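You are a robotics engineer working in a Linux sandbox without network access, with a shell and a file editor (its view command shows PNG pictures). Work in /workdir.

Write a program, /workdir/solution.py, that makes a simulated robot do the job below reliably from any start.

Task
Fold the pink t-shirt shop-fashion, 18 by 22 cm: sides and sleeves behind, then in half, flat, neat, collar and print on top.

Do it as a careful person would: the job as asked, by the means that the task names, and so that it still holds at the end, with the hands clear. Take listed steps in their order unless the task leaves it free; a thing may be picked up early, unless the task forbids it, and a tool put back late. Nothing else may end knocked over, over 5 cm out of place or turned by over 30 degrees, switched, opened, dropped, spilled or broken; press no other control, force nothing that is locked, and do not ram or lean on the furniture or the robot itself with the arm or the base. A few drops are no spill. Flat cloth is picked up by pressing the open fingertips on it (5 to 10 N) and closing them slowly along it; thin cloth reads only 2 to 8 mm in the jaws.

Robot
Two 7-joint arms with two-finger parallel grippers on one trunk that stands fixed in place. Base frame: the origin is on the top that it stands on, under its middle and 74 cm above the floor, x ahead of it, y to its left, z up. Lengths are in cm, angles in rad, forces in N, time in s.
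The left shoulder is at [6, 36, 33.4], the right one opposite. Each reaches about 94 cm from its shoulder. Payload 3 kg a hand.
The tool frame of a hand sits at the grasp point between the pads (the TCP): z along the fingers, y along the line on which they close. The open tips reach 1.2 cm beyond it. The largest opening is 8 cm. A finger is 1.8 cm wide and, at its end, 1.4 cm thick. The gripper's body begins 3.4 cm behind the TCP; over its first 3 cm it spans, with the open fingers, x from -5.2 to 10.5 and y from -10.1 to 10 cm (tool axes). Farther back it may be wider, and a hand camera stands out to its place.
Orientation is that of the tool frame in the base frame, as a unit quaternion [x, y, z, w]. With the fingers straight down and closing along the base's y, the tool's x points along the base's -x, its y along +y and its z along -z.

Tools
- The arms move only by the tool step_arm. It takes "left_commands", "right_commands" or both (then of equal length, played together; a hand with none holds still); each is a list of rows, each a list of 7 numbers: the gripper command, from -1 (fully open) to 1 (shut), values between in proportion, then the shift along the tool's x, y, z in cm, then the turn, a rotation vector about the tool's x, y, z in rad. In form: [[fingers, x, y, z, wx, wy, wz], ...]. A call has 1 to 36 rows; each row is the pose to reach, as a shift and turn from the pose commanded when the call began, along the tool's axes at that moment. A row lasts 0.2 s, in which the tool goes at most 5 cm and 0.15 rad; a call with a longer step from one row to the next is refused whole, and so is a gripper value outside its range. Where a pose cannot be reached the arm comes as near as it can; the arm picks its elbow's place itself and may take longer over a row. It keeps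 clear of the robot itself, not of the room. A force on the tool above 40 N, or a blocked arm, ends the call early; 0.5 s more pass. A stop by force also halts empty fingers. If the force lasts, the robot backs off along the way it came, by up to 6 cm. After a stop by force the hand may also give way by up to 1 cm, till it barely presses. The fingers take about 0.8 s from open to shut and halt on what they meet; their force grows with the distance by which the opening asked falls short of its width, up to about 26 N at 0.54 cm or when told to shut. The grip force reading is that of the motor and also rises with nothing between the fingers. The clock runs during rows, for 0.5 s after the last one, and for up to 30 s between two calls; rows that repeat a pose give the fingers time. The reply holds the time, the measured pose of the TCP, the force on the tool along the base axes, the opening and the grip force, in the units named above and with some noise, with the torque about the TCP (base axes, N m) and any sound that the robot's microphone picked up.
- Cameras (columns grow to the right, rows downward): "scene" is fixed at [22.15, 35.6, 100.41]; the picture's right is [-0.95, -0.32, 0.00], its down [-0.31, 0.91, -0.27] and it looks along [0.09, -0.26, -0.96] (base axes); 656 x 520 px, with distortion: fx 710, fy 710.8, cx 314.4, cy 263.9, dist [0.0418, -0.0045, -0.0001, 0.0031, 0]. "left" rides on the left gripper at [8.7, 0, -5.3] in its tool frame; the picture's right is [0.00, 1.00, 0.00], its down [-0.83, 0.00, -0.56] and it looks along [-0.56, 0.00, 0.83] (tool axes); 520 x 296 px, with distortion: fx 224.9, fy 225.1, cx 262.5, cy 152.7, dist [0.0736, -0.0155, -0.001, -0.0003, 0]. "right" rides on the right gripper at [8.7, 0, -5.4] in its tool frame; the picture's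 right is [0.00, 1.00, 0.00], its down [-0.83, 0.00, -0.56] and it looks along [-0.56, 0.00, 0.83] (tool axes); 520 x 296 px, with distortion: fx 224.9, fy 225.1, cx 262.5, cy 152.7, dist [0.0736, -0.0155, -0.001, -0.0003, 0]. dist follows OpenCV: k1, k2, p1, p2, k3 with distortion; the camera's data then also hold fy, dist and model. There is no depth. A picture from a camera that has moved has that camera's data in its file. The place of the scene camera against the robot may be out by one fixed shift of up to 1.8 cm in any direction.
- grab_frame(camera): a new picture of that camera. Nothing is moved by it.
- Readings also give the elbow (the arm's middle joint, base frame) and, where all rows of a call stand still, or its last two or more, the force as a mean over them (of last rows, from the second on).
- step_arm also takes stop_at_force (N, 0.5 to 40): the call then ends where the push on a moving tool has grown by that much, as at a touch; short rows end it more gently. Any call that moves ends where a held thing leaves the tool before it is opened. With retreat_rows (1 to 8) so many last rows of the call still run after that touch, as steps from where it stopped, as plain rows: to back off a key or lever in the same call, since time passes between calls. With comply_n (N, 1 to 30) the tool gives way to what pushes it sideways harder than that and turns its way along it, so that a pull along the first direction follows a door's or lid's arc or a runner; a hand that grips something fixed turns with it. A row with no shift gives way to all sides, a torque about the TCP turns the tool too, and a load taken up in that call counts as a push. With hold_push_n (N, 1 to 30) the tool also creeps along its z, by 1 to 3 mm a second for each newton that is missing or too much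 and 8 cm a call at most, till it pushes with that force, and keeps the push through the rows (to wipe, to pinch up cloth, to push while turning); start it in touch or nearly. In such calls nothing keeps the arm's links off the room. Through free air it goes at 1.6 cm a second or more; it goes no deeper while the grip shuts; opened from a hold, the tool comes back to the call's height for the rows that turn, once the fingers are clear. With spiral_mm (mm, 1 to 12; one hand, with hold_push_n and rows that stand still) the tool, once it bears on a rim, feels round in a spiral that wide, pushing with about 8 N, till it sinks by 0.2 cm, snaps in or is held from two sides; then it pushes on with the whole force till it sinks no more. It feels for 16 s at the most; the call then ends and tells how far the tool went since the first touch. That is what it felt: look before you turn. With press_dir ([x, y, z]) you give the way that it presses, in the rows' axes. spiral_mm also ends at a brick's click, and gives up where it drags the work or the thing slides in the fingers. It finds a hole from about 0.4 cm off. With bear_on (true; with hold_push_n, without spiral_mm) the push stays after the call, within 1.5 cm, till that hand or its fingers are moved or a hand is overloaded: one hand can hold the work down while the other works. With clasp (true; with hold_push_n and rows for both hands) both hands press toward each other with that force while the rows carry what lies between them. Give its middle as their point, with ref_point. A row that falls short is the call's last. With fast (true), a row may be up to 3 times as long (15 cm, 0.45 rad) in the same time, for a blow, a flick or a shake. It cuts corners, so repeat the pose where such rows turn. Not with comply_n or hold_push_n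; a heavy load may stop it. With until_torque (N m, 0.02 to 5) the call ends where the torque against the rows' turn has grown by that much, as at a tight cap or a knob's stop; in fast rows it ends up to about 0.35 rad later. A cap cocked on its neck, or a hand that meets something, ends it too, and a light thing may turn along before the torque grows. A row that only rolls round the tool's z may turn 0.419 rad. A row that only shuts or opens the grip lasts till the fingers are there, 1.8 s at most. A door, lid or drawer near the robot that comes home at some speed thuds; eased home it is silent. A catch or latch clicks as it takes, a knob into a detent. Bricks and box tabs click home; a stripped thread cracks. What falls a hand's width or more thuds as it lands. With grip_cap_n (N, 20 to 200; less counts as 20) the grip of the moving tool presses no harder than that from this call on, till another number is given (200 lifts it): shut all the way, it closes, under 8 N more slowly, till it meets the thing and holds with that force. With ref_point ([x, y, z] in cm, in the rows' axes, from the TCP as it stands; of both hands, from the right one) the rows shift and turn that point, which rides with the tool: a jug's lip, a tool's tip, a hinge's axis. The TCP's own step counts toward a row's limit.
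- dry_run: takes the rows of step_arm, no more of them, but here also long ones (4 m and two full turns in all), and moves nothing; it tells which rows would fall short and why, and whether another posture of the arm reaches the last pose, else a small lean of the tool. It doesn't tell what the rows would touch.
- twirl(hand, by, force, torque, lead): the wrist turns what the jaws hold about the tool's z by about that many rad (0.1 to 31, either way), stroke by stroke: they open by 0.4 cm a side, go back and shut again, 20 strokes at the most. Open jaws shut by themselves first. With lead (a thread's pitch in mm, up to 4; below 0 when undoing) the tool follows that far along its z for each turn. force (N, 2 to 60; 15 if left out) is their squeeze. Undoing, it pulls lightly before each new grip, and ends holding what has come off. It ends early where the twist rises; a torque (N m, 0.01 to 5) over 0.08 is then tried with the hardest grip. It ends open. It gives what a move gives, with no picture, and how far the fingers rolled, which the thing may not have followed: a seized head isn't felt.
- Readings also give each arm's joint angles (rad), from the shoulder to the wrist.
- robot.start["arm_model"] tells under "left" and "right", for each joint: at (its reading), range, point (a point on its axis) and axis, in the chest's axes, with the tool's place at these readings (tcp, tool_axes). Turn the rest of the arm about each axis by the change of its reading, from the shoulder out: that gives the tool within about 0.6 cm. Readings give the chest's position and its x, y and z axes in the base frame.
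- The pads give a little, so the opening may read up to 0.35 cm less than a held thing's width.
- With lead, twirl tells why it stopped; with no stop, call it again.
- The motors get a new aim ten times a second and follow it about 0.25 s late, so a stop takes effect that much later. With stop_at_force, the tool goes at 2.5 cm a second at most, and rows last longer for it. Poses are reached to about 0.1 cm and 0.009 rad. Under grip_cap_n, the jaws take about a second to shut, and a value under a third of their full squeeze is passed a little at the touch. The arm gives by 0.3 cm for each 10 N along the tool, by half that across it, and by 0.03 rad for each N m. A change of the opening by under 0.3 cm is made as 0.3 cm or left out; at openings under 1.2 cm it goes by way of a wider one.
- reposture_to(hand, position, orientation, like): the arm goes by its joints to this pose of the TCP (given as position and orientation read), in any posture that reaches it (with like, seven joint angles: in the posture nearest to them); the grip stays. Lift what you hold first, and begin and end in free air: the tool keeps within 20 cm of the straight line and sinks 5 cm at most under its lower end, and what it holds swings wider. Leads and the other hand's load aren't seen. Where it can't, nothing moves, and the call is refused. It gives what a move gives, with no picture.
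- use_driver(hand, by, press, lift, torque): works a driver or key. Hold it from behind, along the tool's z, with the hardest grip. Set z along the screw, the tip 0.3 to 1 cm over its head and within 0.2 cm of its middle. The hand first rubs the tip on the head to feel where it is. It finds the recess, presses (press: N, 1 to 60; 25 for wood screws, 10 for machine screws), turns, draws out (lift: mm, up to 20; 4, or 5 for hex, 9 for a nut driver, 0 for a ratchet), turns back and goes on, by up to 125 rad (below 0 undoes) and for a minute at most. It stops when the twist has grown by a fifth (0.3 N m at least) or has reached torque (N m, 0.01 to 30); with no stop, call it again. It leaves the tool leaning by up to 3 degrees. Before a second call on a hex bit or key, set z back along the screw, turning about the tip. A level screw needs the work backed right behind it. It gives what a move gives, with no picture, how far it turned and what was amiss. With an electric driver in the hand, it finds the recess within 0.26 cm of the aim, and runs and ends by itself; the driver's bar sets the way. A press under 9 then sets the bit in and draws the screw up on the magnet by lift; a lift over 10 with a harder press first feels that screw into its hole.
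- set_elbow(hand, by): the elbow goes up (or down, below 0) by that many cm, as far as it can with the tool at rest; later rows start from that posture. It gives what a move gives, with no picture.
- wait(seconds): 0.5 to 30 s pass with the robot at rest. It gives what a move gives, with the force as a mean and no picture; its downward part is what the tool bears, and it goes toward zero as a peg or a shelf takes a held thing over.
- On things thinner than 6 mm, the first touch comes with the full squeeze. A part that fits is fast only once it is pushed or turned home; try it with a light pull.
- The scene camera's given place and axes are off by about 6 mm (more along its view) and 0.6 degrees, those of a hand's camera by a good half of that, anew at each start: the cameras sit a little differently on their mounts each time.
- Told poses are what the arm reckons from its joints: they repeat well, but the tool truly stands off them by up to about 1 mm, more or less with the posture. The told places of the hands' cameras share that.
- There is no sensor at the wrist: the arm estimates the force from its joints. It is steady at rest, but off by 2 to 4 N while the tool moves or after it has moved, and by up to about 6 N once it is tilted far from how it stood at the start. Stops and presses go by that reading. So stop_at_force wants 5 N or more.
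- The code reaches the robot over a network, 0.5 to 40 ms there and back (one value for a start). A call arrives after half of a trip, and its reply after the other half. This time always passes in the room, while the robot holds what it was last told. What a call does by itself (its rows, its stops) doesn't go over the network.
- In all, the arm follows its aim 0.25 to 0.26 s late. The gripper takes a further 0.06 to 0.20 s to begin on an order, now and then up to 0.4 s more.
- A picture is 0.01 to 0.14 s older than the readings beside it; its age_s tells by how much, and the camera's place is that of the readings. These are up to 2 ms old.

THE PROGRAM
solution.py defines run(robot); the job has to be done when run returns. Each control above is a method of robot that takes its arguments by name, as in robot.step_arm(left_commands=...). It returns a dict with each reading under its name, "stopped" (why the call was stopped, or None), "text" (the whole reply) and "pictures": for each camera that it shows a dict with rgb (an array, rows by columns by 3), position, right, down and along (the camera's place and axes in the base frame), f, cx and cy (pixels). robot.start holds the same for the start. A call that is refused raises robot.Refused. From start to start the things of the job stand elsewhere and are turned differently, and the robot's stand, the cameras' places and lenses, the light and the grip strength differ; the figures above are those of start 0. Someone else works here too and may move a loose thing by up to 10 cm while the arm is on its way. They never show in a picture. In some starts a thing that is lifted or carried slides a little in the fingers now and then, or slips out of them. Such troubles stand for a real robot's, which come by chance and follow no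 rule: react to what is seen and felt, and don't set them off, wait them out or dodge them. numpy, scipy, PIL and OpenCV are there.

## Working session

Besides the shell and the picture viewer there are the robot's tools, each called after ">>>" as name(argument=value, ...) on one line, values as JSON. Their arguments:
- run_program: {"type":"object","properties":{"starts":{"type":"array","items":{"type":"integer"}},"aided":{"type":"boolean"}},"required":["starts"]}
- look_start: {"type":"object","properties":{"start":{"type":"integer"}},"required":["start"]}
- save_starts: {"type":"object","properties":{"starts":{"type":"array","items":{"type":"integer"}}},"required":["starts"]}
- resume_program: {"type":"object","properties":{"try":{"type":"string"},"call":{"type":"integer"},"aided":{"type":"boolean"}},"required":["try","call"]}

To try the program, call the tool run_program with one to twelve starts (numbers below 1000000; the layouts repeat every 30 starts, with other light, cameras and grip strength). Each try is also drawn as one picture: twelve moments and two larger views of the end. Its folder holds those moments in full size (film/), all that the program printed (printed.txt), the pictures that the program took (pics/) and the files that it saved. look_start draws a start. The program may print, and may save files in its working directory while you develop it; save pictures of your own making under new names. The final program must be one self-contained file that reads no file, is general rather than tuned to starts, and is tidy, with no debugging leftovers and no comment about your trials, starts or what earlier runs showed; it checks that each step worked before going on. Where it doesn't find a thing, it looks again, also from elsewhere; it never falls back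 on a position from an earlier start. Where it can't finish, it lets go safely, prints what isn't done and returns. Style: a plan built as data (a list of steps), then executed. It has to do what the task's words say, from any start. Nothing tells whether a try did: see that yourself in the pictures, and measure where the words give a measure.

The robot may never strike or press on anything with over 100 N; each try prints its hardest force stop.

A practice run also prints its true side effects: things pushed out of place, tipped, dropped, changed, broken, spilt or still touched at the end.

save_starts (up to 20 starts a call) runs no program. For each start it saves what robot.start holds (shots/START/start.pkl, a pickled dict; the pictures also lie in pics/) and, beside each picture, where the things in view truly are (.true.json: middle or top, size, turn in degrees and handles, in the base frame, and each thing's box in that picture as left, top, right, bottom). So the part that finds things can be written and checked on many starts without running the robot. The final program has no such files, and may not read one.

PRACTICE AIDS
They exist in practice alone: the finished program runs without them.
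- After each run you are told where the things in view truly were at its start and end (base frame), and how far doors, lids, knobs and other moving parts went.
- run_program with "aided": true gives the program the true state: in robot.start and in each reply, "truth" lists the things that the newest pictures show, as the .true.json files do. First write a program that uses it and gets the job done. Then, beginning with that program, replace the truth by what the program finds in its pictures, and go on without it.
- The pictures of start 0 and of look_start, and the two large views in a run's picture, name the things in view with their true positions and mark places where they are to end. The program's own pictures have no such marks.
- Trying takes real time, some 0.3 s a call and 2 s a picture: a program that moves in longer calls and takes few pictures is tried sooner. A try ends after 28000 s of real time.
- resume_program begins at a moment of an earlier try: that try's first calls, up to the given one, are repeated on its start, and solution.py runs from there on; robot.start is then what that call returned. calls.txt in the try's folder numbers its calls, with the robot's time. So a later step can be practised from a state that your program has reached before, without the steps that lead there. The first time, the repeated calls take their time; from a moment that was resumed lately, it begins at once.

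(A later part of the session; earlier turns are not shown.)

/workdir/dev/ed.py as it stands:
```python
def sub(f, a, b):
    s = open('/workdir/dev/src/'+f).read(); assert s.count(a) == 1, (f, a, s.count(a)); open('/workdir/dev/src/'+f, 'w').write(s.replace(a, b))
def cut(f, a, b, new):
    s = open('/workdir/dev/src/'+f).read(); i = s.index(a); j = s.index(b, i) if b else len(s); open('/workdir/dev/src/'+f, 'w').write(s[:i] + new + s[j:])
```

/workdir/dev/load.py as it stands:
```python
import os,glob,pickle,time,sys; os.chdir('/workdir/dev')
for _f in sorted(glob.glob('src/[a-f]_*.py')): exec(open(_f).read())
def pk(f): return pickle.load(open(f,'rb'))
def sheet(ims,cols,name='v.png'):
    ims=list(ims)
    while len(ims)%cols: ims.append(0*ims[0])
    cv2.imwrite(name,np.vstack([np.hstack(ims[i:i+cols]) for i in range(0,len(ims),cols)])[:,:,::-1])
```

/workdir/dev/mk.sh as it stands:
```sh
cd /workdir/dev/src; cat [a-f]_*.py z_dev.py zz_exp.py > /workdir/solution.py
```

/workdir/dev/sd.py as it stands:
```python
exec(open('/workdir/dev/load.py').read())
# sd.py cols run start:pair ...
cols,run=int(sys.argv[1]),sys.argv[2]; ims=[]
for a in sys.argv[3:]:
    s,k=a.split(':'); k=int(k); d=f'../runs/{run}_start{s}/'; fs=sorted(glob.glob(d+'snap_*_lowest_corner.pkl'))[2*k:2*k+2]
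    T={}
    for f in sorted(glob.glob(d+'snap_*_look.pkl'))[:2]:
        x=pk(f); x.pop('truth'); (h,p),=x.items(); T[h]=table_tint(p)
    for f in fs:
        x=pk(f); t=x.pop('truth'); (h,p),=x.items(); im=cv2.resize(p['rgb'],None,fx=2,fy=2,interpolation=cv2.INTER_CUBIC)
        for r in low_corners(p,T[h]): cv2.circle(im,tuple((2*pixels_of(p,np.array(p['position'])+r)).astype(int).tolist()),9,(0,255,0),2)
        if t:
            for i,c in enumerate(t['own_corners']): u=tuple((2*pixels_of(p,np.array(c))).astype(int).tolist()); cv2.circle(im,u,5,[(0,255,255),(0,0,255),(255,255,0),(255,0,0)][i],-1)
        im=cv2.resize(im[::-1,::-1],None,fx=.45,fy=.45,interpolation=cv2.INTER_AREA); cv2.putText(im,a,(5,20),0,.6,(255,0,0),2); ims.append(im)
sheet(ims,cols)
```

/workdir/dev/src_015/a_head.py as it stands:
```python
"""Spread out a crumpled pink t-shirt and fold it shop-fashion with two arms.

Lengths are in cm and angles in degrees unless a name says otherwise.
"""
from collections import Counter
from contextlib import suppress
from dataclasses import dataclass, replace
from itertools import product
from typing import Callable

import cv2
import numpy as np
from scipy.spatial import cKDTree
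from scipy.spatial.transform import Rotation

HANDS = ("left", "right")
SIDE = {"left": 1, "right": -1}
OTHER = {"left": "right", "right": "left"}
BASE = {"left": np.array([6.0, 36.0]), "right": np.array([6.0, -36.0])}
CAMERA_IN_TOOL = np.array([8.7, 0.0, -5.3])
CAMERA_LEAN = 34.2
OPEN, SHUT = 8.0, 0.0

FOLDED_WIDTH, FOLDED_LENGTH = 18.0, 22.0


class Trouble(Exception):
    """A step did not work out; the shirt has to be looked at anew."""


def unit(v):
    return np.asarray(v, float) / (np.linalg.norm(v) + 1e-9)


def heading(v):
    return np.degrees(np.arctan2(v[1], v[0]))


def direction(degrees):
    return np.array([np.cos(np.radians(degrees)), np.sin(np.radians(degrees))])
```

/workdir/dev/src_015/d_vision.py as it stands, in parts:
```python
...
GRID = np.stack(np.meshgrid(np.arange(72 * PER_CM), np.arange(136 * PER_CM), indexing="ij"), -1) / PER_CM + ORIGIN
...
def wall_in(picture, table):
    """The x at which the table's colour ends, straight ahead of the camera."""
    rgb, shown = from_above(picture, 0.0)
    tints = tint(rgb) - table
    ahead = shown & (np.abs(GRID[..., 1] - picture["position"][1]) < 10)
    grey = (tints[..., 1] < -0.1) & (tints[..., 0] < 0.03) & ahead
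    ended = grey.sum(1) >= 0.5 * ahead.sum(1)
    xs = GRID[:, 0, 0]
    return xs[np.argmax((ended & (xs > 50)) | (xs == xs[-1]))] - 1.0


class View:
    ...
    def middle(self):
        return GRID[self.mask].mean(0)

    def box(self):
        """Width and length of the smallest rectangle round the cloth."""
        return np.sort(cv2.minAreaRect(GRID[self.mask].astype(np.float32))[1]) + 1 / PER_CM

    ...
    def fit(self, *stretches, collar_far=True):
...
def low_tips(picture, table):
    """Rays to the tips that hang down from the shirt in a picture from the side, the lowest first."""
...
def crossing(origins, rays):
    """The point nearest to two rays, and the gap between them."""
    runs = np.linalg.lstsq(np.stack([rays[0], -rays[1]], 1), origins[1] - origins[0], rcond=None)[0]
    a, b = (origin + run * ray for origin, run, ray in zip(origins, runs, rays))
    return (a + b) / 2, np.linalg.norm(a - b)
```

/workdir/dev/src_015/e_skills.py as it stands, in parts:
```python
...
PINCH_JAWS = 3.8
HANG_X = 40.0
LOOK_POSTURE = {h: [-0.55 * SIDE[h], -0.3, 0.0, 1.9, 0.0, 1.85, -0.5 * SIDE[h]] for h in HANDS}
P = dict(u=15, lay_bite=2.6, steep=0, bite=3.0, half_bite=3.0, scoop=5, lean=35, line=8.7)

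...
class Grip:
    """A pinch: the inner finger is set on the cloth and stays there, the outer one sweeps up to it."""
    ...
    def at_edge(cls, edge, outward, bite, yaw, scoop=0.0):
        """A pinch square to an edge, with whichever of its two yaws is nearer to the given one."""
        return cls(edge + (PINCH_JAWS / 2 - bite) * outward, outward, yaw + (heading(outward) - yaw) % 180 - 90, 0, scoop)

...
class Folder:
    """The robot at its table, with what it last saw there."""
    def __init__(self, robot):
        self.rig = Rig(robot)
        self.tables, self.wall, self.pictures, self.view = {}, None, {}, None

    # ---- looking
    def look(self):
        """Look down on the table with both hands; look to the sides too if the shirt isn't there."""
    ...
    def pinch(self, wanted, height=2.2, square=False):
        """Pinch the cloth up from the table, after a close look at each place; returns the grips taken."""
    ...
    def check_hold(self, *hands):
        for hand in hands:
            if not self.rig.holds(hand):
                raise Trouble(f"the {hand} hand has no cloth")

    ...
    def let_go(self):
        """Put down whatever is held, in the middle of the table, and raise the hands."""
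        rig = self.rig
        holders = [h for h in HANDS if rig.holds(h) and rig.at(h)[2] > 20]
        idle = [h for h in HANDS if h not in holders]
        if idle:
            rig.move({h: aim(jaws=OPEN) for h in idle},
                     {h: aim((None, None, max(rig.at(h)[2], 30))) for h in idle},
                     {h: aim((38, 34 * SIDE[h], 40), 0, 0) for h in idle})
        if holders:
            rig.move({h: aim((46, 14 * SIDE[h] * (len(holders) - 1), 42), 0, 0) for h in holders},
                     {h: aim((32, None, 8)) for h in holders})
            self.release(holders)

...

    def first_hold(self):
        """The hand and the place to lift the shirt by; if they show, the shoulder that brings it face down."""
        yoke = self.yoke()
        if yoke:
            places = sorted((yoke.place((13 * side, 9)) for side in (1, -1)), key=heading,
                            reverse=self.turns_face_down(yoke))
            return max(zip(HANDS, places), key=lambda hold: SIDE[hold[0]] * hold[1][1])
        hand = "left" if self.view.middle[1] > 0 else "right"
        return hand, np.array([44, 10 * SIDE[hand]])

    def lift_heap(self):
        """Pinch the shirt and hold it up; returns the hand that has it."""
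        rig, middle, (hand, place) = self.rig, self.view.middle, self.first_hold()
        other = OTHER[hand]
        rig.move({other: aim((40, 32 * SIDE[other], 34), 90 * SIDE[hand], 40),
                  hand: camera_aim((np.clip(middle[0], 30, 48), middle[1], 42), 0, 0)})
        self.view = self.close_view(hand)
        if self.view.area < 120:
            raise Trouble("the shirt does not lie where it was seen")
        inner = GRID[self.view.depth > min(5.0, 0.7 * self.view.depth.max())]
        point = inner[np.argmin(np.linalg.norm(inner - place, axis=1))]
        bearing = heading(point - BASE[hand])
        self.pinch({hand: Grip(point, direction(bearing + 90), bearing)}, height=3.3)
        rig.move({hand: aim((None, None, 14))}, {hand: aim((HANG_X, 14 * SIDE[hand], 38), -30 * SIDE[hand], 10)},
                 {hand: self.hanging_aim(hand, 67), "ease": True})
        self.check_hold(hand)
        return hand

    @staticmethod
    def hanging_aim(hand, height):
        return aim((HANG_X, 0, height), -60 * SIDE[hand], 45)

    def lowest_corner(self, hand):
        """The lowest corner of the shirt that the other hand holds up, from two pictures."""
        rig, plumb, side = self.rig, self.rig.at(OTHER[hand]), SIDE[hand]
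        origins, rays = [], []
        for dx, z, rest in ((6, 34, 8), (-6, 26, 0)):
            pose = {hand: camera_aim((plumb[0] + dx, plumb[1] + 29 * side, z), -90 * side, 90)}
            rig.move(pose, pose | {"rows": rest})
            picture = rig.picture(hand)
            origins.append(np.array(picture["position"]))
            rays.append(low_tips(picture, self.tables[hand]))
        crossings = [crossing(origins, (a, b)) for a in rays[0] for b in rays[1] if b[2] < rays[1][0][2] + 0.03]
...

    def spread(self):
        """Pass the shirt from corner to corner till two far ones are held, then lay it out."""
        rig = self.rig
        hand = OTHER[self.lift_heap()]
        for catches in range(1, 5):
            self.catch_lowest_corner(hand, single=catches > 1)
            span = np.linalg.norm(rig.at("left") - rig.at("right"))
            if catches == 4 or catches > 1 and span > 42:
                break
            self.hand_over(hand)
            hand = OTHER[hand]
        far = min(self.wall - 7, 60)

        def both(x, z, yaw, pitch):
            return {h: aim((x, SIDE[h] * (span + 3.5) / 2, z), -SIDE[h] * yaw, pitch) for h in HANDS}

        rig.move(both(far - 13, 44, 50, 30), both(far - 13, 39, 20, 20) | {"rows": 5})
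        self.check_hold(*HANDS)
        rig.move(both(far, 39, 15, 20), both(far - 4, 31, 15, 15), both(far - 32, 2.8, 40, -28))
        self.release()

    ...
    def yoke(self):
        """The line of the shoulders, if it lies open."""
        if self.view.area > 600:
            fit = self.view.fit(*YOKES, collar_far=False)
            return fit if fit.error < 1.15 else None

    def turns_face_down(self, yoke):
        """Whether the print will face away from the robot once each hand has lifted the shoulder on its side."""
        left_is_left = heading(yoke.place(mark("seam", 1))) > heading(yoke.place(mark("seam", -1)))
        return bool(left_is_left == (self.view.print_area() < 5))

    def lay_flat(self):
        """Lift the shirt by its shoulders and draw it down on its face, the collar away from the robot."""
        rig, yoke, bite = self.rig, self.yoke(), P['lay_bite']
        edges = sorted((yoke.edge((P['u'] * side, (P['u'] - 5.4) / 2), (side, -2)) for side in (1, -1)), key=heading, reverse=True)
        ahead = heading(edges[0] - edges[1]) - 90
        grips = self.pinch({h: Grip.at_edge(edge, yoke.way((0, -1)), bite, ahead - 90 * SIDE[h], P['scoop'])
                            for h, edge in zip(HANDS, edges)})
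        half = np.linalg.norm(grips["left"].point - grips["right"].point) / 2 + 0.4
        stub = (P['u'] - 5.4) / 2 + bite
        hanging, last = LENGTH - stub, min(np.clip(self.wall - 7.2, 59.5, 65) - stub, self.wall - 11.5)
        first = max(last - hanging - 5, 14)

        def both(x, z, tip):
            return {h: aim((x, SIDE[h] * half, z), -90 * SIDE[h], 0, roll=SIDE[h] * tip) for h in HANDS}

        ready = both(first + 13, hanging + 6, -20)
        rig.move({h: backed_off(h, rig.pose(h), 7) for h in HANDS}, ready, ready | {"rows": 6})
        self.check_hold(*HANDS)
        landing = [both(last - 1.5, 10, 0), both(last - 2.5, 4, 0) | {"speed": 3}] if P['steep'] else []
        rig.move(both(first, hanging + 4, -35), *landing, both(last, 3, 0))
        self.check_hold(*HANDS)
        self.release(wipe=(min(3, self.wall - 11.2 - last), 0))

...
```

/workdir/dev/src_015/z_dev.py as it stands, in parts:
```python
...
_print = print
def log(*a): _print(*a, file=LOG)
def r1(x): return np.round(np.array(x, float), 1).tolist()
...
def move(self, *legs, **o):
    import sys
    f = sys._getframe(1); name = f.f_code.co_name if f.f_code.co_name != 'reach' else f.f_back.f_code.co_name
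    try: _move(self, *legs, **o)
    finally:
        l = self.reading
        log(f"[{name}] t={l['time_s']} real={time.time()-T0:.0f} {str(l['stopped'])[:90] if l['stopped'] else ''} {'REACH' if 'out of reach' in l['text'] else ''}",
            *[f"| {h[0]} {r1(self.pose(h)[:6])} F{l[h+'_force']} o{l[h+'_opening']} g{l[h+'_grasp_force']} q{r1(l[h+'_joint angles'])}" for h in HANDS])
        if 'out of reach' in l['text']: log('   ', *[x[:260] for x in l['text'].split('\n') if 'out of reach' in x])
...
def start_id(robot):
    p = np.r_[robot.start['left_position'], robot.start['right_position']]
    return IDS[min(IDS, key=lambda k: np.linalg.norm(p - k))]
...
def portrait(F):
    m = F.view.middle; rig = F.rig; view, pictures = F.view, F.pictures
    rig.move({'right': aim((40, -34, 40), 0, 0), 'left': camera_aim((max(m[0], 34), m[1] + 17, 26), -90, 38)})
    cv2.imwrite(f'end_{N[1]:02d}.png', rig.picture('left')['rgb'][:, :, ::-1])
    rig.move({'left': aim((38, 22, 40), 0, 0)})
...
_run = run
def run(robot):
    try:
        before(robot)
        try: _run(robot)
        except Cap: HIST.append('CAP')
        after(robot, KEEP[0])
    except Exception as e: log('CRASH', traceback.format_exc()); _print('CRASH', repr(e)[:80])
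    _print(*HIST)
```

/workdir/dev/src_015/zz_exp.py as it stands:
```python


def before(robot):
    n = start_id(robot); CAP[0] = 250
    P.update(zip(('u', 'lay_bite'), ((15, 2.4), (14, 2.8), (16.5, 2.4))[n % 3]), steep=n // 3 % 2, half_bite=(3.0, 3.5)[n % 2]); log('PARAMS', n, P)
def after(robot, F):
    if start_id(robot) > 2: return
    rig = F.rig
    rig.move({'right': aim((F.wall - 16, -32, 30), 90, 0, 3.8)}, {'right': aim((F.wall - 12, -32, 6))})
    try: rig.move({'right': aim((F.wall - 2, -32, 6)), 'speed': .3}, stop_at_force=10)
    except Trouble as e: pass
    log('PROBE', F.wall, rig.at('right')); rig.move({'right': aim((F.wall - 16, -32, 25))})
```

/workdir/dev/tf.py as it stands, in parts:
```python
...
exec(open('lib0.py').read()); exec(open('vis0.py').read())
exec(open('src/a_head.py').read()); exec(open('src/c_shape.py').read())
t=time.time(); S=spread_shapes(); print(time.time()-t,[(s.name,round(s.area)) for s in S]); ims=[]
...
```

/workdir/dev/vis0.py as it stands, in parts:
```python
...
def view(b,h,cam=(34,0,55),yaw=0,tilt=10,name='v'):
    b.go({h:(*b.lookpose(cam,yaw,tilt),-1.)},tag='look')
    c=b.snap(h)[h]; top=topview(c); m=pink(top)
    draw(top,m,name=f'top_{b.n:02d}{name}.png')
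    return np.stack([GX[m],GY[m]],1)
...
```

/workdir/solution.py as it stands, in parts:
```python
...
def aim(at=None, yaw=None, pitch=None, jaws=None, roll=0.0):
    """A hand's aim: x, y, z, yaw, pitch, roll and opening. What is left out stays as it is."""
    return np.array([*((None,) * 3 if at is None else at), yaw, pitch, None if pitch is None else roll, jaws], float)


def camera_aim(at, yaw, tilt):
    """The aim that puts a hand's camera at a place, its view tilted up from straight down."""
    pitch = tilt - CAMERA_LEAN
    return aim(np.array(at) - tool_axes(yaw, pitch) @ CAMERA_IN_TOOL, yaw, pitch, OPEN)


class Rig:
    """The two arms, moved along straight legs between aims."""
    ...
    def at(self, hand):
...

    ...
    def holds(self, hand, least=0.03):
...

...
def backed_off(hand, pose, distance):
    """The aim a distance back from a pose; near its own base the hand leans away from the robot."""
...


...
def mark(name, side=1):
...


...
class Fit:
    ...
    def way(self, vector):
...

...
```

```bash
cd /workdir/dev; sed -i 's/low_corners/low_tips/' sd.py; python sd.py 4 015 0:0 0:1 18:0 18:1 0:4 0:7; cp v.png v2.png; BOX=14,54,-30,30 python zt.py 3 10.4 015 0:1 0:2 18:1; python - <<'EOF'
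import cv2,numpy as np
a,b=cv2.imread('/workdir/dev/v2.png'),cv2.imread('/workdir/dev/v.png'); W=max(a.shape[1],b.shape[1]); cv2.imwrite('/workdir/dev/v.png',np.vstack([np.pad(x,((0,0),(0,W-x.shape[1]),(0,0))) for x in (a,b)]))
EOF
for s in 0 1 2 13 15 16 17 18 19 21; do echo -n "$s "; grep -m1 "^can" ../runs/015_start$s/log.txt | cut -c10- | tr '\n' ' '; grep -m2 "^\[lift_heap" ../runs/015_start$s/log.txt | tail -1 | grep -o "o[0-9.]* g[0-9.]*" | head -1; done
```

```text
0 ('l', [30.8, 29.0, 3.3, -15.8, -30.0]) o0.22 g4.9
1 ('l', [32.0, 32.2, 3.3, -8.2, -30.0]) o0.51 g5.2
2 ('l', [37.5, 23.2, 3.3, -22.0, -20.0]) o0.65 g8.6
13 ('l', [34.0, 29.5, 3.3, -13.1, -30.0]) o0.67 g5.1
15 ('l', [32.0, 26.2, 3.3, -20.6, -30.0]) o0.23 g35.0
16 ('l', [31.0, 28.5, 3.3, -16.7, -30.0]) o0.52 g37.3
17 ('l', [32.0, 24.8, 3.3, -23.4, -30.0]) o0.27 g33.1
18 ('l', [32.5, 28.8, 3.3, -15.3, -30.0]) o0.13 g37.5
19 ('l', [36.0, 23.8, 3.3, -22.2, -20.0]) o0.34 g6.3
21 ('l', [40.0, 36.0, 3.3, 0.0, -20.0]) o0.38 g26.2
```

View /workdir/dev/v.png

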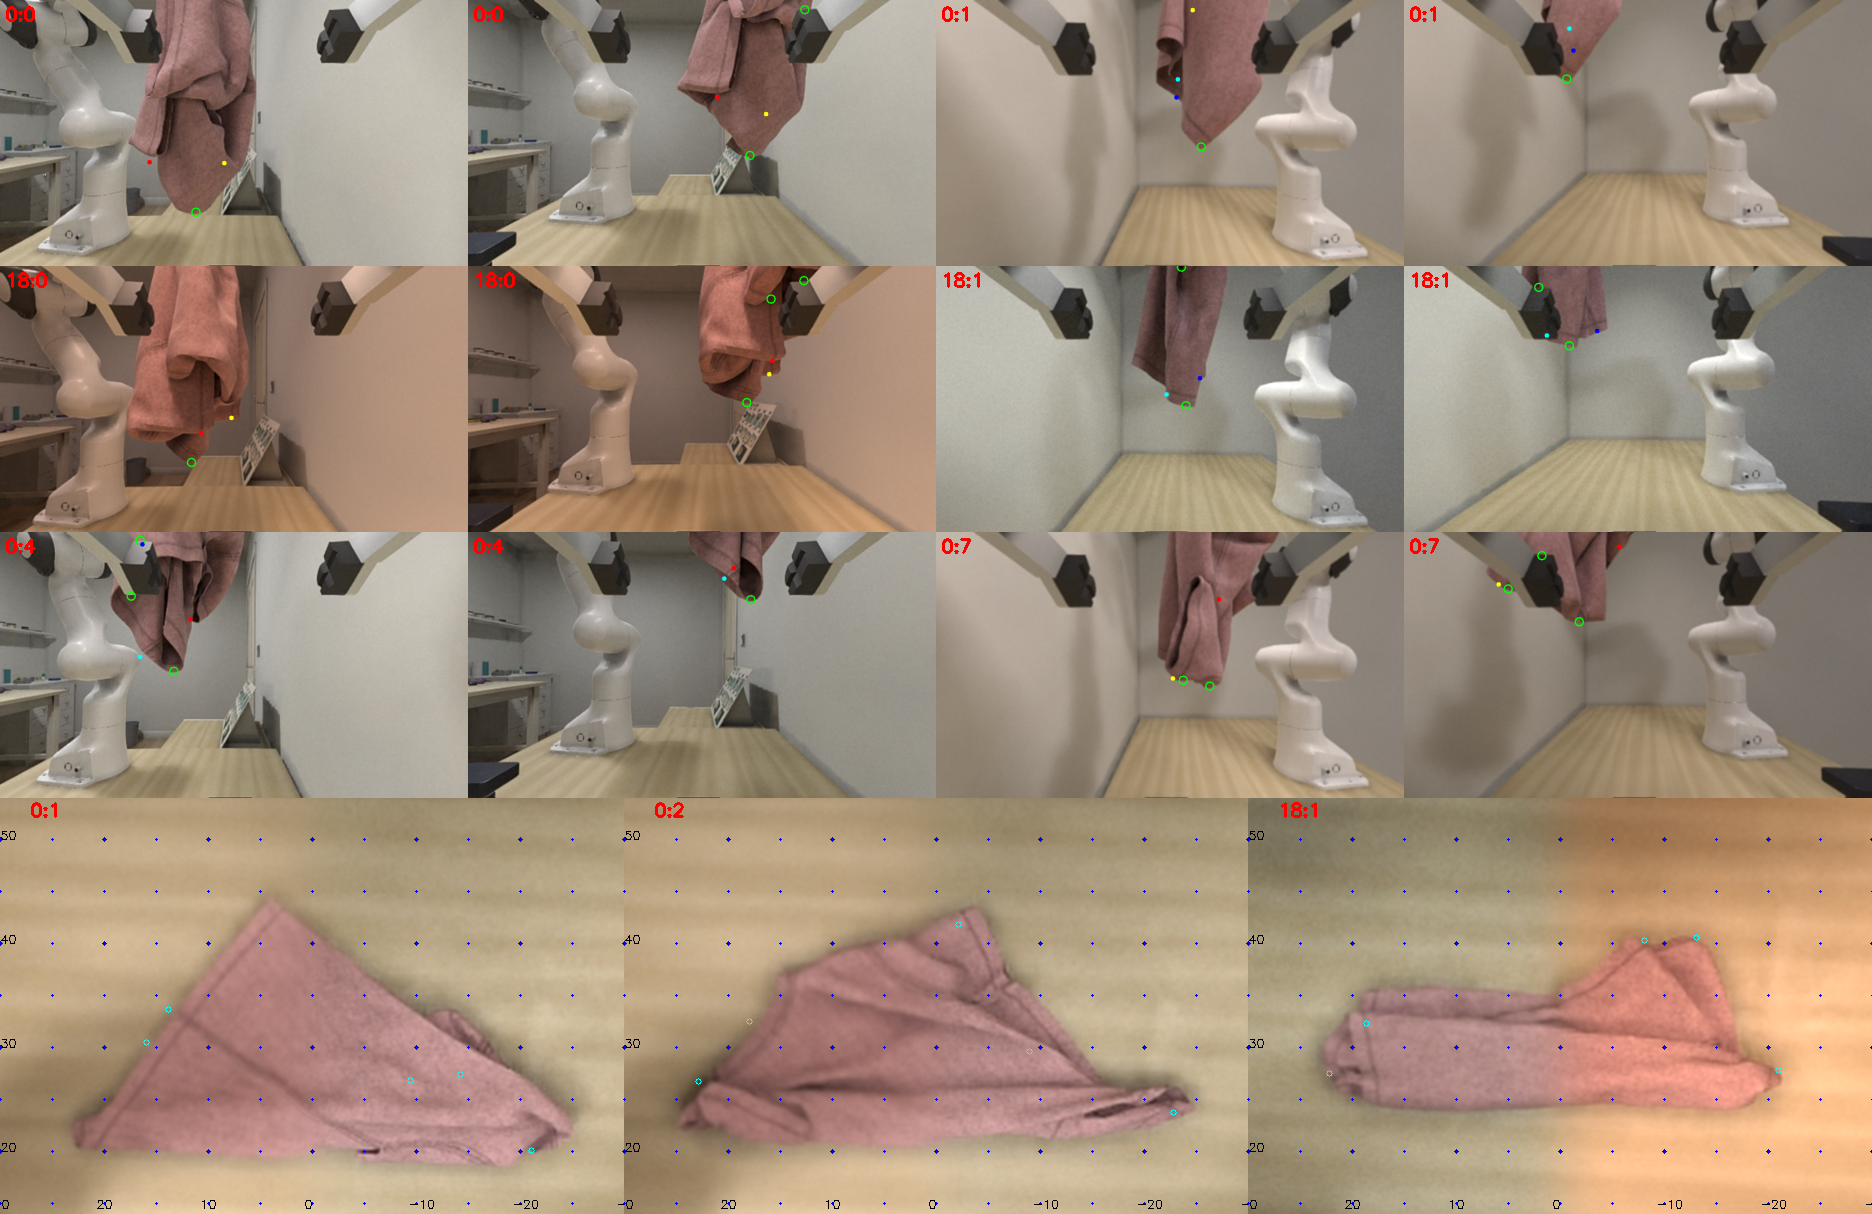

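```bash
cd /workdir/dev && python - <<'EOF'
from ed import *
sub('d_vision.py', '''"""The x at which the table's colour ends, straight ahead of the camera."""''', '''"""The x of the wall, which stands just behind where the table's colour ends."""''')
sub('d_vision.py', "(xs == xs[-1]))] - 1.0", "(xs == xs[-1]))] + 1.25")
sub('e_skills.py', "HANG_X = 40.0\n", "HANG_X = 45.0\n")
sub('e_skills.py', "P = dict(u=15, lay_bite=2.6, steep=0, bite=3.0, half_bite=3.0, scoop=5, lean=35, line=8.7)", "P = dict(u=15, lay_bite=2.6, steep=0, bite=3.0, half_bite=3.4, scoop=5, lean=35, line=8.6, Y=12, vyaw=75, cyaw=60)")
sub('e_skills.py', "self.tables, self.wall, self.pictures, self.view = {}, None, {}, None", "self.tables, self.wall, self.pictures, self.view = {}, None, {}, None\n        self.ways_in = cycle((-60, 60, 0, -110))")
sub('a_head.py', "from itertools import product", "from itertools import cycle, product")
sub('d_vision.py', '''    def box(self):''', '''    def outermost(self, way):
        """The middle of the cloth's last centimetre along one way, moved out to its rim."""
        cells = GRID[self.mask]
        ahead = cells @ way
        tip = cells[ahead > ahead.max() - 1].mean(0)
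        return cells[np.argmin(np.linalg.norm(cells - tip - 0.5 * way, axis=1))]

    def box(self):''')
cut('e_skills.py', "    def first_hold(", "    def spread(", '''    def first_hold(self):
        """A hand, and a place on the rim with its outward way; a shoulder that brings the shirt face down, if one shows."""
        yoke = self.yoke()
        if yoke:
            hand, edge = max(zip(HANDS, self.shoulders(yoke, 13)[::1 if self.turns_face_down(yoke) else -1]),
                             key=lambda hold: SIDE[hold[0]] * hold[1][1])
            return hand, edge, yoke.way((0, -1))
        hand = "left" if self.view.middle[1] > 0 else "right"
        outward = direction(heading(self.view.middle - BASE[hand]) + next(self.ways_in) * SIDE[hand])
        return hand, self.view.outermost(outward), outward

    def lift_heap(self):
        """Pinch the shirt at its rim, where front and back come up together; returns the hand that has it."""
        rig, (hand, edge, outward) = self.rig, self.first_hold()
        other = OTHER[hand]
        rig.move({other: aim((48, 32 * SIDE[other], 36), 20 * SIDE[hand], 10)})
        self.pinch({hand: Grip.at_edge(edge, outward, 3.2, heading(edge - BASE[hand]), P['scoop'])}, height=2.8)
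        rig.move({hand: backed_off(hand, rig.pose(hand), 12)},
                 {hand: aim((HANG_X, P['Y'] * SIDE[hand], 38), -30 * SIDE[hand], 10)},
                 {hand: self.hanging_aim(hand, 67), "ease": True})
        self.check_hold(hand)
        return hand

    @staticmethod
    def hanging_aim(hand, height):
        return aim((HANG_X, P['Y'] * SIDE[hand], height), -40 * SIDE[hand], 45)

    def lowest_corner(self, hand):
        """The lowest corner of the shirt that the other hand holds up, from two pictures."""
        rig, plumb, yaw = self.rig, self.rig.at(OTHER[hand]), -P['vyaw'] * SIDE[hand]
        origins, rays = [], []
        for aside, z, rest in ((7, 35, 8), (-5, 27, 0)):
            place = plumb[:2] - 29 * direction(yaw) + aside * SIDE[hand] * direction(yaw + 90)
            pose = {hand: camera_aim((*place, z), yaw, 90)}
            rig.move(pose, pose | {"rows": rest})
            picture = rig.picture(hand)
            origins.append(np.array(picture["position"]))
            rays.append(low_tips(picture, self.tables[hand]))
        crossings = [crossing(origins, (a, b)) for a in rays[0] for b in rays[1] if b[2] < rays[1][0][2] + 0.03]
        corners = [(p[2] + 2 * gap, p) for p, gap in crossings
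                   if gap < 1.3 and np.linalg.norm((p - plumb)[:2]) < 12 and 12 < p[2] < plumb[2] - 18]
        return min(corners, key=lambda c: c[0])[1] if corners else None

    def catch_lowest_corner(self, hand, single):
        """Take the hanging shirt's lowest corner; the holder turns it if it is not found or missed."""
        rig, holder, side = self.rig, OTHER[hand], SIDE[hand]
        yaw = -P['cyaw'] * side
        ahead = np.r_[direction(yaw), 0]
        for turn, thickest in ((40, 0.33), (-80, 0.33), (60, 0.45), (-40, 0.45), (0, 1.0)):
            corner = self.lowest_corner(hand)
            self.check_hold(holder)
            if corner is not None and corner[2] < 22 and rig.at(holder)[2] < 72:
                rig.move({holder: aim((None, None, 75)), "ease": True})
                continue
            if corner is not None and corner[2] > 18:
                grip = corner + 0.4 * ahead + (0, 0, 1.8)
                away = aim(grip - 9 * ahead, yaw, 85, 6.5)
                rig.move({hand: away}, {hand: aim(grip), "speed": 3}, {hand: aim(jaws=SHUT)}, {hand: aim()})
                if rig.holds(hand, 0.1) and not (single and rig.holds(hand, thickest)):
                    return
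                rig.move({hand: aim(jaws=OPEN)}, {hand: away})
            rig.move({holder: aim(yaw=rig.yaw[holder] + turn * side), "ease": True})
        raise Trouble("the hanging shirt's corner could not be caught")

    def hand_over(self, hand):
        """The other hand lets go, and this one holds the shirt up."""
        rig, other, side = self.rig, OTHER[hand], SIDE[hand]
        rig.move({hand: aim((HANG_X, 13 * side, 54), -50 * side, 50),
                  other: aim((HANG_X, -13 * side, 60), 50 * side, 20)})
        self.check_hold(hand)
        rig.move({other: aim(jaws=OPEN)},
                 {other: aim((48, -24 * side, 58), 50 * side, 20), hand: self.hanging_aim(hand, 66)},
                 {other: aim((48, -18 * side, 42), 60 * side, 40), hand: self.hanging_aim(hand, 75), "ease": True})
        self.check_hold(hand)

''')
sub('e_skills.py', "far = min(self.wall - 7, 60)", "far = min(self.wall - 9, 60)")
sub('e_skills.py', '''    def turns_face_down(''', '''    @staticmethod
    def shoulders(yoke, across):
        """The points on the shoulders' edges at a distance from the middle, first the one on the robot's left."""
        return sorted((yoke.edge((across * side, (across - mark("neck")[0]) / 2), (side, -2)) for side in (1, -1)),
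                      key=heading, reverse=True)

    def turns_face_down(''')
cut('e_skills.py', "        edges = sorted((yoke.edge((P['u']", "        ahead = heading", "        edges = self.shoulders(yoke, P['u'])\n")
sub('e_skills.py', "min(np.clip(self.wall - 7.2, 59.5, 65) - stub, self.wall - 11.5)", "min(self.wall - 7.3, 65) - stub")
sub('e_skills.py', "wipe=(min(3, self.wall - 11.2 - last), 0)", "wipe=(3, 0)")
sub('e_skills.py', "return fit if fit.error < 1.15 else None", "return fit if fit.error < 0.9 else None")
sub('z_dev.py', '''q{r1(l[h+'_joint angles'])}" for h in HANDS])''', '''q{r1(l[h+'_joint angles'])} E{r1(l[h+'_elbow'])}" for h in HANDS])''')
sub('z_dev.py', "'right': aim((40, -34, 40), 0, 0)", "'right': aim((48, -30, 40), 0, 0)")
sub('e_skills.py', "{h: aim((38, 34 * SIDE[h], 40), 0, 0) for h in idle}", "{h: aim((48, 32 * SIDE[h], 36), 0, 0) for h in idle}")
open('zz_exp_015.py','w').write(open('src/zz_exp.py').read())
open('src/zz_exp.py', 'w').write('''

def run(robot):
    n = start_id(robot); P.update(Y=(9, 15)[n % 2], vyaw=(90, 75, 60)[n // 2 % 3], cyaw=(65, 50)[n // 6 % 2]); log('PARAMS', n, P)
    F = Folder(robot); rig = F.rig; F.look(); worst = {}
    m0 = Rig.move
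    def mv(self, *legs, **o):
        import sys; name = sys._getframe(1).f_code.co_name
        for leg in legs:
            m0(self, leg, **o)
            e = max(abs(self.reading[h + '_elbow'][1]) for h in HANDS); worst[name[:6]] = max(worst.get(name[:6], 0), round(e))
            if 'out of reach' in self.reading['text']: worst['R' + name[:6]] = 1
    Rig.move = mv; Rig.holds = lambda s, h, least=0: least < .2; Rig.picture = lambda s, h: F.pictures[h]
    offs = iter([(-6, 0, 28), (5, 5, 25), (0, -6, 33), (-5, -5, 24)]); lc = _lc
    def low(s, hand):
        lc(s, hand); o = next(offs); return np.r_[s.rig.at(OTHER[hand])[:2] + np.array(o[:2]) * (1, -SIDE[hand]), o[2]]
    Folder.lowest_corner = low
    try:
        rig.move({'right': aim((48, -32, 36), 20, 10)}); rig.move({'left': aim((HANG_X, P['Y'], 38), -30, 10)}, {'left': F.hanging_aim('left', 67)}); hand = 'right'
        for k in range(4):
            F.catch_lowest_corner(hand, False)
            if k == 1:
                for t in (40, -80, 40): rig.move({OTHER[hand]: aim(yaw=rig.yaw[OTHER[hand]] + t)})
            if k < 3: F.hand_over(hand); hand = OTHER[hand]
    except Trouble as e: worst['T'] = str(e)[:50]
    _print(P['Y'], P['vyaw'], P['cyaw'], worst)
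''')
EOF
sed -i "s/ q\\\\\[\[^\]\]\*\\\\\]\/\/g;/&/" lg.sh; sh mk.sh; python -c "exec(open('/workdir/solution.py').read())"
```

```text
(no output)
```

>>> run_program(starts=[0,1,2,3,4,5,6,7,8,9,10,11], aided=true)

```text
start 0: the program ran to its end; ended at 88 s after 55 calls; force stops 0; side effects: none; picture: runs/016_start0/film.png
truly, at the start (base frame, cm): pink t-shirt middle [28.0, 33.8, 2.2], its own corners (two of the hem, then the upper outer ends) [[31.8, 29.7, 0.3], [27.3, 34.0, 0.2], [32.9, 38.8, 0.1], [18.4, 26.1, 0.2]], the middle of its top edge [23.3, 37.1, 0.2], 22% lying open; gear clock leaflet middle [50.3, 76.5, 9.3], turned -90.0 degrees
truly, at the end (base frame, cm): pink t-shirt middle [28.0, 33.8, 2.2], its own corners (two of the hem, then the upper outer ends) [[31.8, 29.7, 0.3], [27.3, 34.0, 0.2], [32.9, 38.8, 0.1], [18.4, 26.1, 0.2]], the middle of its top edge [23.3, 37.1, 0.2], 22% lying open
9 90 65 {'run': 41, 'lowest': 56, 'catch_': 60, 'Rcatch_': 1, 'hand_o': 49}

start 1: the program ran to its end; ended at 87 s after 54 calls; force stops 0; side effects: none; picture: runs/016_start1/film.png
truly, at the start (base frame, cm): pink t-shirt middle [29.2, 36.5, 2.2], its own corners (two of the hem, then the upper outer ends) [[33.5, 32.9, 0.3], [28.5, 36.6, 0.2], [33.5, 42.1, 0.1], [20.7, 27.7, 0.2]], the middle of its top edge [24.1, 39.2, 0.2], 22% lying open
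truly, at the end (base frame, cm): pink t-shirt middle [29.2, 36.5, 2.2], its own corners (two of the hem, then the upper outer ends) [[33.5, 32.9, 0.3], [28.5, 36.6, 0.2], [33.5, 42.1, 0.1], [20.7, 27.7, 0.2]], the middle of its top edge [24.1, 39.2, 0.2], 22% lying open
15 90 65 {'run': 44, 'lowest': 52, 'catch_': 53, 'Rcatch_': 1, 'hand_o': 48}

start 2: the program ran to its end; ended at 81 s after 55 calls; force stops 0; side effects: none; picture: runs/016_start2/film.png
truly, at the start (base frame, cm): pink t-shirt middle [32.2, 25.9, 2.2], its own corners (two of the hem, then the upper outer ends) [[33.6, 20.5, 0.3], [31.7, 26.4, 0.2], [38.9, 27.9, 0.1], [20.1, 23.7, 0.2]], the middle of its top edge [29.7, 31.1, 0.2], 22% lying open
truly, at the end (base frame, cm): pink t-shirt middle [32.2, 25.9, 2.2], its own corners (two of the hem, then the upper outer ends) [[33.6, 20.5, 0.3], [31.7, 26.4, 0.2], [38.9, 27.9, 0.1], [20.1, 23.7, 0.2]], the middle of its top edge [29.7, 31.1, 0.2], 22% lying open
9 75 65 {'run': 42, 'lowest': 57, 'catch_': 59, 'Rcatch_': 1, 'hand_o': 49}

start 3: the program ran to its end; ended at 78 s after 54 calls; force stops 0; side effects: none; picture: runs/016_start3/film.png
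truly, at the start (base frame, cm): pink t-shirt middle [35.5, 28.7, 2.2], its own corners (two of the hem, then the upper outer ends) [[38.5, 24.0, 0.3], [34.9, 29.0, 0.2], [41.2, 32.8, 0.1], [24.7, 22.8, 0.2]], the middle of its top edge [31.4, 32.8, 0.2], 22% lying open; gear clock leaflet middle [60.4, 71.5, 9.3], turned -90.0 degrees
truly, at the end (base frame, cm): pink t-shirt middle [35.5, 28.7, 2.2], its own corners (two of the hem, then the upper outer ends) [[38.5, 24.0, 0.3], [34.9, 29.0, 0.2], [41.2, 32.8, 0.1], [24.7, 22.8, 0.2]], the middle of its top edge [31.4, 32.8, 0.2], 22% lying open
15 75 65 {'run': 46, 'lowest': 53, 'catch_': 53, 'Rcatch_': 1, 'hand_o': 49}

start 4: the program ran to its end; ended at 83 s after 55 calls; force stops 0; side effects: none; picture: runs/016_start4/film.png
truly, at the start (base frame, cm): pink t-shirt middle [33.5, 23.7, 2.2], its own corners (two of the hem, then the upper outer ends) [[37.1, 19.4, 0.3], [32.9, 24.0, 0.2], [38.7, 28.5, 0.1], [23.5, 16.6, 0.2]], the middle of its top edge [29.0, 27.3, 0.2], 22% lying open; gear clock leaflet middle [60.3, 71.5, 9.3], turned -90.0 degrees
truly, at the end (base frame, cm): pink t-shirt middle [33.5, 23.7, 2.2], its own corners (two of the hem, then the upper outer ends) [[37.1, 19.4, 0.3], [32.9, 24.0, 0.2], [38.7, 28.5, 0.1], [23.5, 16.6, 0.2]], the middle of its top edge [29.0, 27.3, 0.2], 22% lying open
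9 60 65 {'run': 42, 'lowest': 55, 'Rlowest': 1, 'catch_': 51, 'Rcatch_': 1, 'hand_o': 45}

start 5: the program ran to its end; ended at 83 s after 55 calls; force stops 0; side effects: none; picture: runs/016_start5/film.png
truly, at the start (base frame, cm): pink t-shirt middle [25.8, 23.6, 2.2], its own corners (two of the hem, then the upper outer ends) [[28.3, 18.6, 0.3], [25.2, 24.0, 0.2], [31.9, 27.1, 0.1], [14.5, 18.8, 0.2]], the middle of its top edge [22.2, 28.1, 0.2], 22% lying open; gear clock leaflet middle [55.4, 71.5, 9.3], turned -90.0 degrees
truly, at the end (base frame, cm): pink t-shirt middle [25.8, 23.6, 2.2], its own corners (two of the hem, then the upper outer ends) [[28.3, 18.6, 0.3], [25.2, 24.0, 0.2], [31.9, 27.1, 0.1], [14.5, 18.8, 0.2]], the middle of its top edge [22.2, 28.1, 0.2], 22% lying open
15 60 65 {'run': 42, 'lowest': 51, 'catch_': 50, 'Rcatch_': 1, 'hand_o': 57}

start 6: the program ran to its end; ended at 79 s after 55 calls; force stops 0; side effects: none; picture: runs/016_start6/film.png
truly, at the start (base frame, cm): pink t-shirt middle [36.6, 26.9, 2.2], its own corners (two of the hem, then the upper outer ends) [[37.1, 21.4, 0.3], [36.2, 27.5, 0.2], [43.6, 27.9, 0.1], [24.3, 26.7, 0.2]], the middle of its top edge [34.9, 32.4, 0.2], 22% lying open; gear clock leaflet middle [60.3, 71.5, 9.3], turned -90.0 degrees
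truly, at the end (base frame, cm): pink t-shirt middle [36.6, 26.9, 2.2], its own corners (two of the hem, then the upper outer ends) [[37.1, 21.4, 0.3], [36.2, 27.5, 0.2], [43.6, 27.9, 0.1], [24.3, 26.7, 0.2]], the middle of its top edge [34.9, 32.4, 0.2], 22% lying open
9 90 50 {'run': 43, 'lowest': 59, 'catch_': 58, 'Rcatch_': 1, 'hand_o': 55, 'Rhand_o': 1, 'Rlowest': 1}

start 7: the program ran to its end; ended at 87 s after 55 calls; force stops 0; side effects: none; picture: runs/016_start7/film.png
truly, at the start (base frame, cm): pink t-shirt middle [33.1, 37.7, 2.2], its own corners (two of the hem, then the upper outer ends) [[36.2, 33.0, 0.3], [32.4, 38.0, 0.2], [38.6, 41.9, 0.1], [22.4, 31.4, 0.1]], the middle of its top edge [28.9, 41.6, 0.2], 22% lying open; gear clock leaflet middle [60.3, 76.5, 9.3], turned -90.0 degrees
truly, at the end (base frame, cm): pink t-shirt middle [33.1, 37.7, 2.2], its own corners (two of the hem, then the upper outer ends) [[36.2, 33.0, 0.3], [32.4, 38.0, 0.2], [38.6, 41.9, 0.1], [22.4, 31.4, 0.1]], the middle of its top edge [28.9, 41.6, 0.2], 22% lying open
15 90 50 {'run': 45, 'lowest': 52, 'catch_': 54, 'Rcatch_': 1, 'hand_o': 49}

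start 8: the program ran to its end; ended at 88 s after 56 calls; force stops 0; side effects: none; picture: runs/016_start8/film.png
truly, at the start (base frame, cm): pink t-shirt middle [29.0, 20.4, 2.2], its own corners (two of the hem, then the upper outer ends) [[30.4, 15.0, 0.3], [28.6, 20.9, 0.2], [35.8, 22.4, 0.1], [16.9, 18.3, 0.2]], the middle of its top edge [26.5, 25.6, 0.2], 22% lying open; gear clock leaflet middle [55.4, 71.5, 9.3], turned -90.0 degrees
truly, at the end (base frame, cm): pink t-shirt middle [29.0, 20.4, 2.2], its own corners (two of the hem, then the upper outer ends) [[30.4, 15.0, 0.3], [28.6, 20.9, 0.2], [35.8, 22.4, 0.1], [16.9, 18.3, 0.2]], the middle of its top edge [26.5, 25.6, 0.2], 22% lying open
9 75 50 {'run': 42, 'lowest': 57, 'catch_': 57, 'Rcatch_': 1, 'hand_o': 50}

start 9: the program ran to its end; ended at 82 s after 54 calls; force stops 0; side effects: none; picture: runs/016_start9/film.png
truly, at the start (base frame, cm): pink t-shirt middle [37.9, 26.1, 2.2], its own corners (two of the hem, then the upper outer ends) [[39.8, 20.8, 0.3], [37.4, 26.5, 0.2], [44.4, 28.8, 0.1], [26.1, 22.8, 0.1]], the middle of its top edge [34.9, 31.0, 0.2], 22% lying open; gear clock leaflet middle [60.4, 76.5, 9.3], turned -90.0 degrees
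truly, at the end (base frame, cm): pink t-shirt middle [37.9, 26.1, 2.2], its own corners (two of the hem, then the upper outer ends) [[39.8, 20.8, 0.3], [37.4, 26.5, 0.2], [44.4, 28.8, 0.1], [26.1, 22.8, 0.1]], the middle of its top edge [34.9, 31.0, 0.2], 22% lying open
15 75 50 {'run': 46, 'lowest': 53, 'catch_': 50, 'Rcatch_': 1, 'hand_o': 49}

start 10: the program ran to its end; ended at 85 s after 55 calls; force stops 0; side effects: none; picture: runs/016_start10/film.png
truly, at the start (base frame, cm): pink t-shirt middle [28.5, 25.3, 2.2], its own corners (two of the hem, then the upper outer ends) [[32.3, 21.3, 0.3], [27.8, 25.5, 0.2], [33.3, 30.4, 0.1], [19.0, 17.4, 0.1]], the middle of its top edge [23.7, 28.5, 0.2], 22% lying open; gear clock leaflet middle [55.3, 71.5, 9.3], turned -90.0 degrees
truly, at the end (base frame, cm): pink t-shirt middle [28.5, 25.3, 2.2], its own corners (two of the hem, then the upper outer ends) [[32.3, 21.3, 0.3], [27.8, 25.5, 0.2], [33.3, 30.4, 0.1], [19.0, 17.4, 0.1]], the middle of its top edge [23.7, 28.5, 0.2], 22% lying open
9 60 50 {'run': 42, 'lowest': 56, 'catch_': 31, 'Rcatch_': 1, 'hand_o': 34}

start 11: the program ran to its end; ended at 82 s after 55 calls; force stops 0; side effects: none; picture: runs/016_start11/film.png
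truly, at the start (base frame, cm): pink t-shirt middle [35.2, 29.7, 2.2], its own corners (two of the hem, then the upper outer ends) [[38.1, 25.0, 0.3], [34.6, 30.1, 0.2], [40.9, 33.8, 0.1], [24.3, 23.9, 0.2]], the middle of its top edge [31.1, 33.8, 0.2], 22% lying open; gear clock leaflet middle [60.3, 71.5, 9.3], turned -90.0 degrees
truly, at the end (base frame, cm): pink t-shirt middle [35.2, 29.7, 2.2], its own corners (two of the hem, then the upper outer ends) [[38.1, 25.0, 0.3], [34.6, 30.1, 0.2], [40.9, 33.8, 0.1], [24.3, 23.9, 0.2]], the middle of its top edge [31.1, 33.8, 0.2], 22% lying open
15 60 50 {'run': 50, 'lowest': 54, 'catch_': 54, 'Rcatch_': 1, 'hand_o': 62}
```

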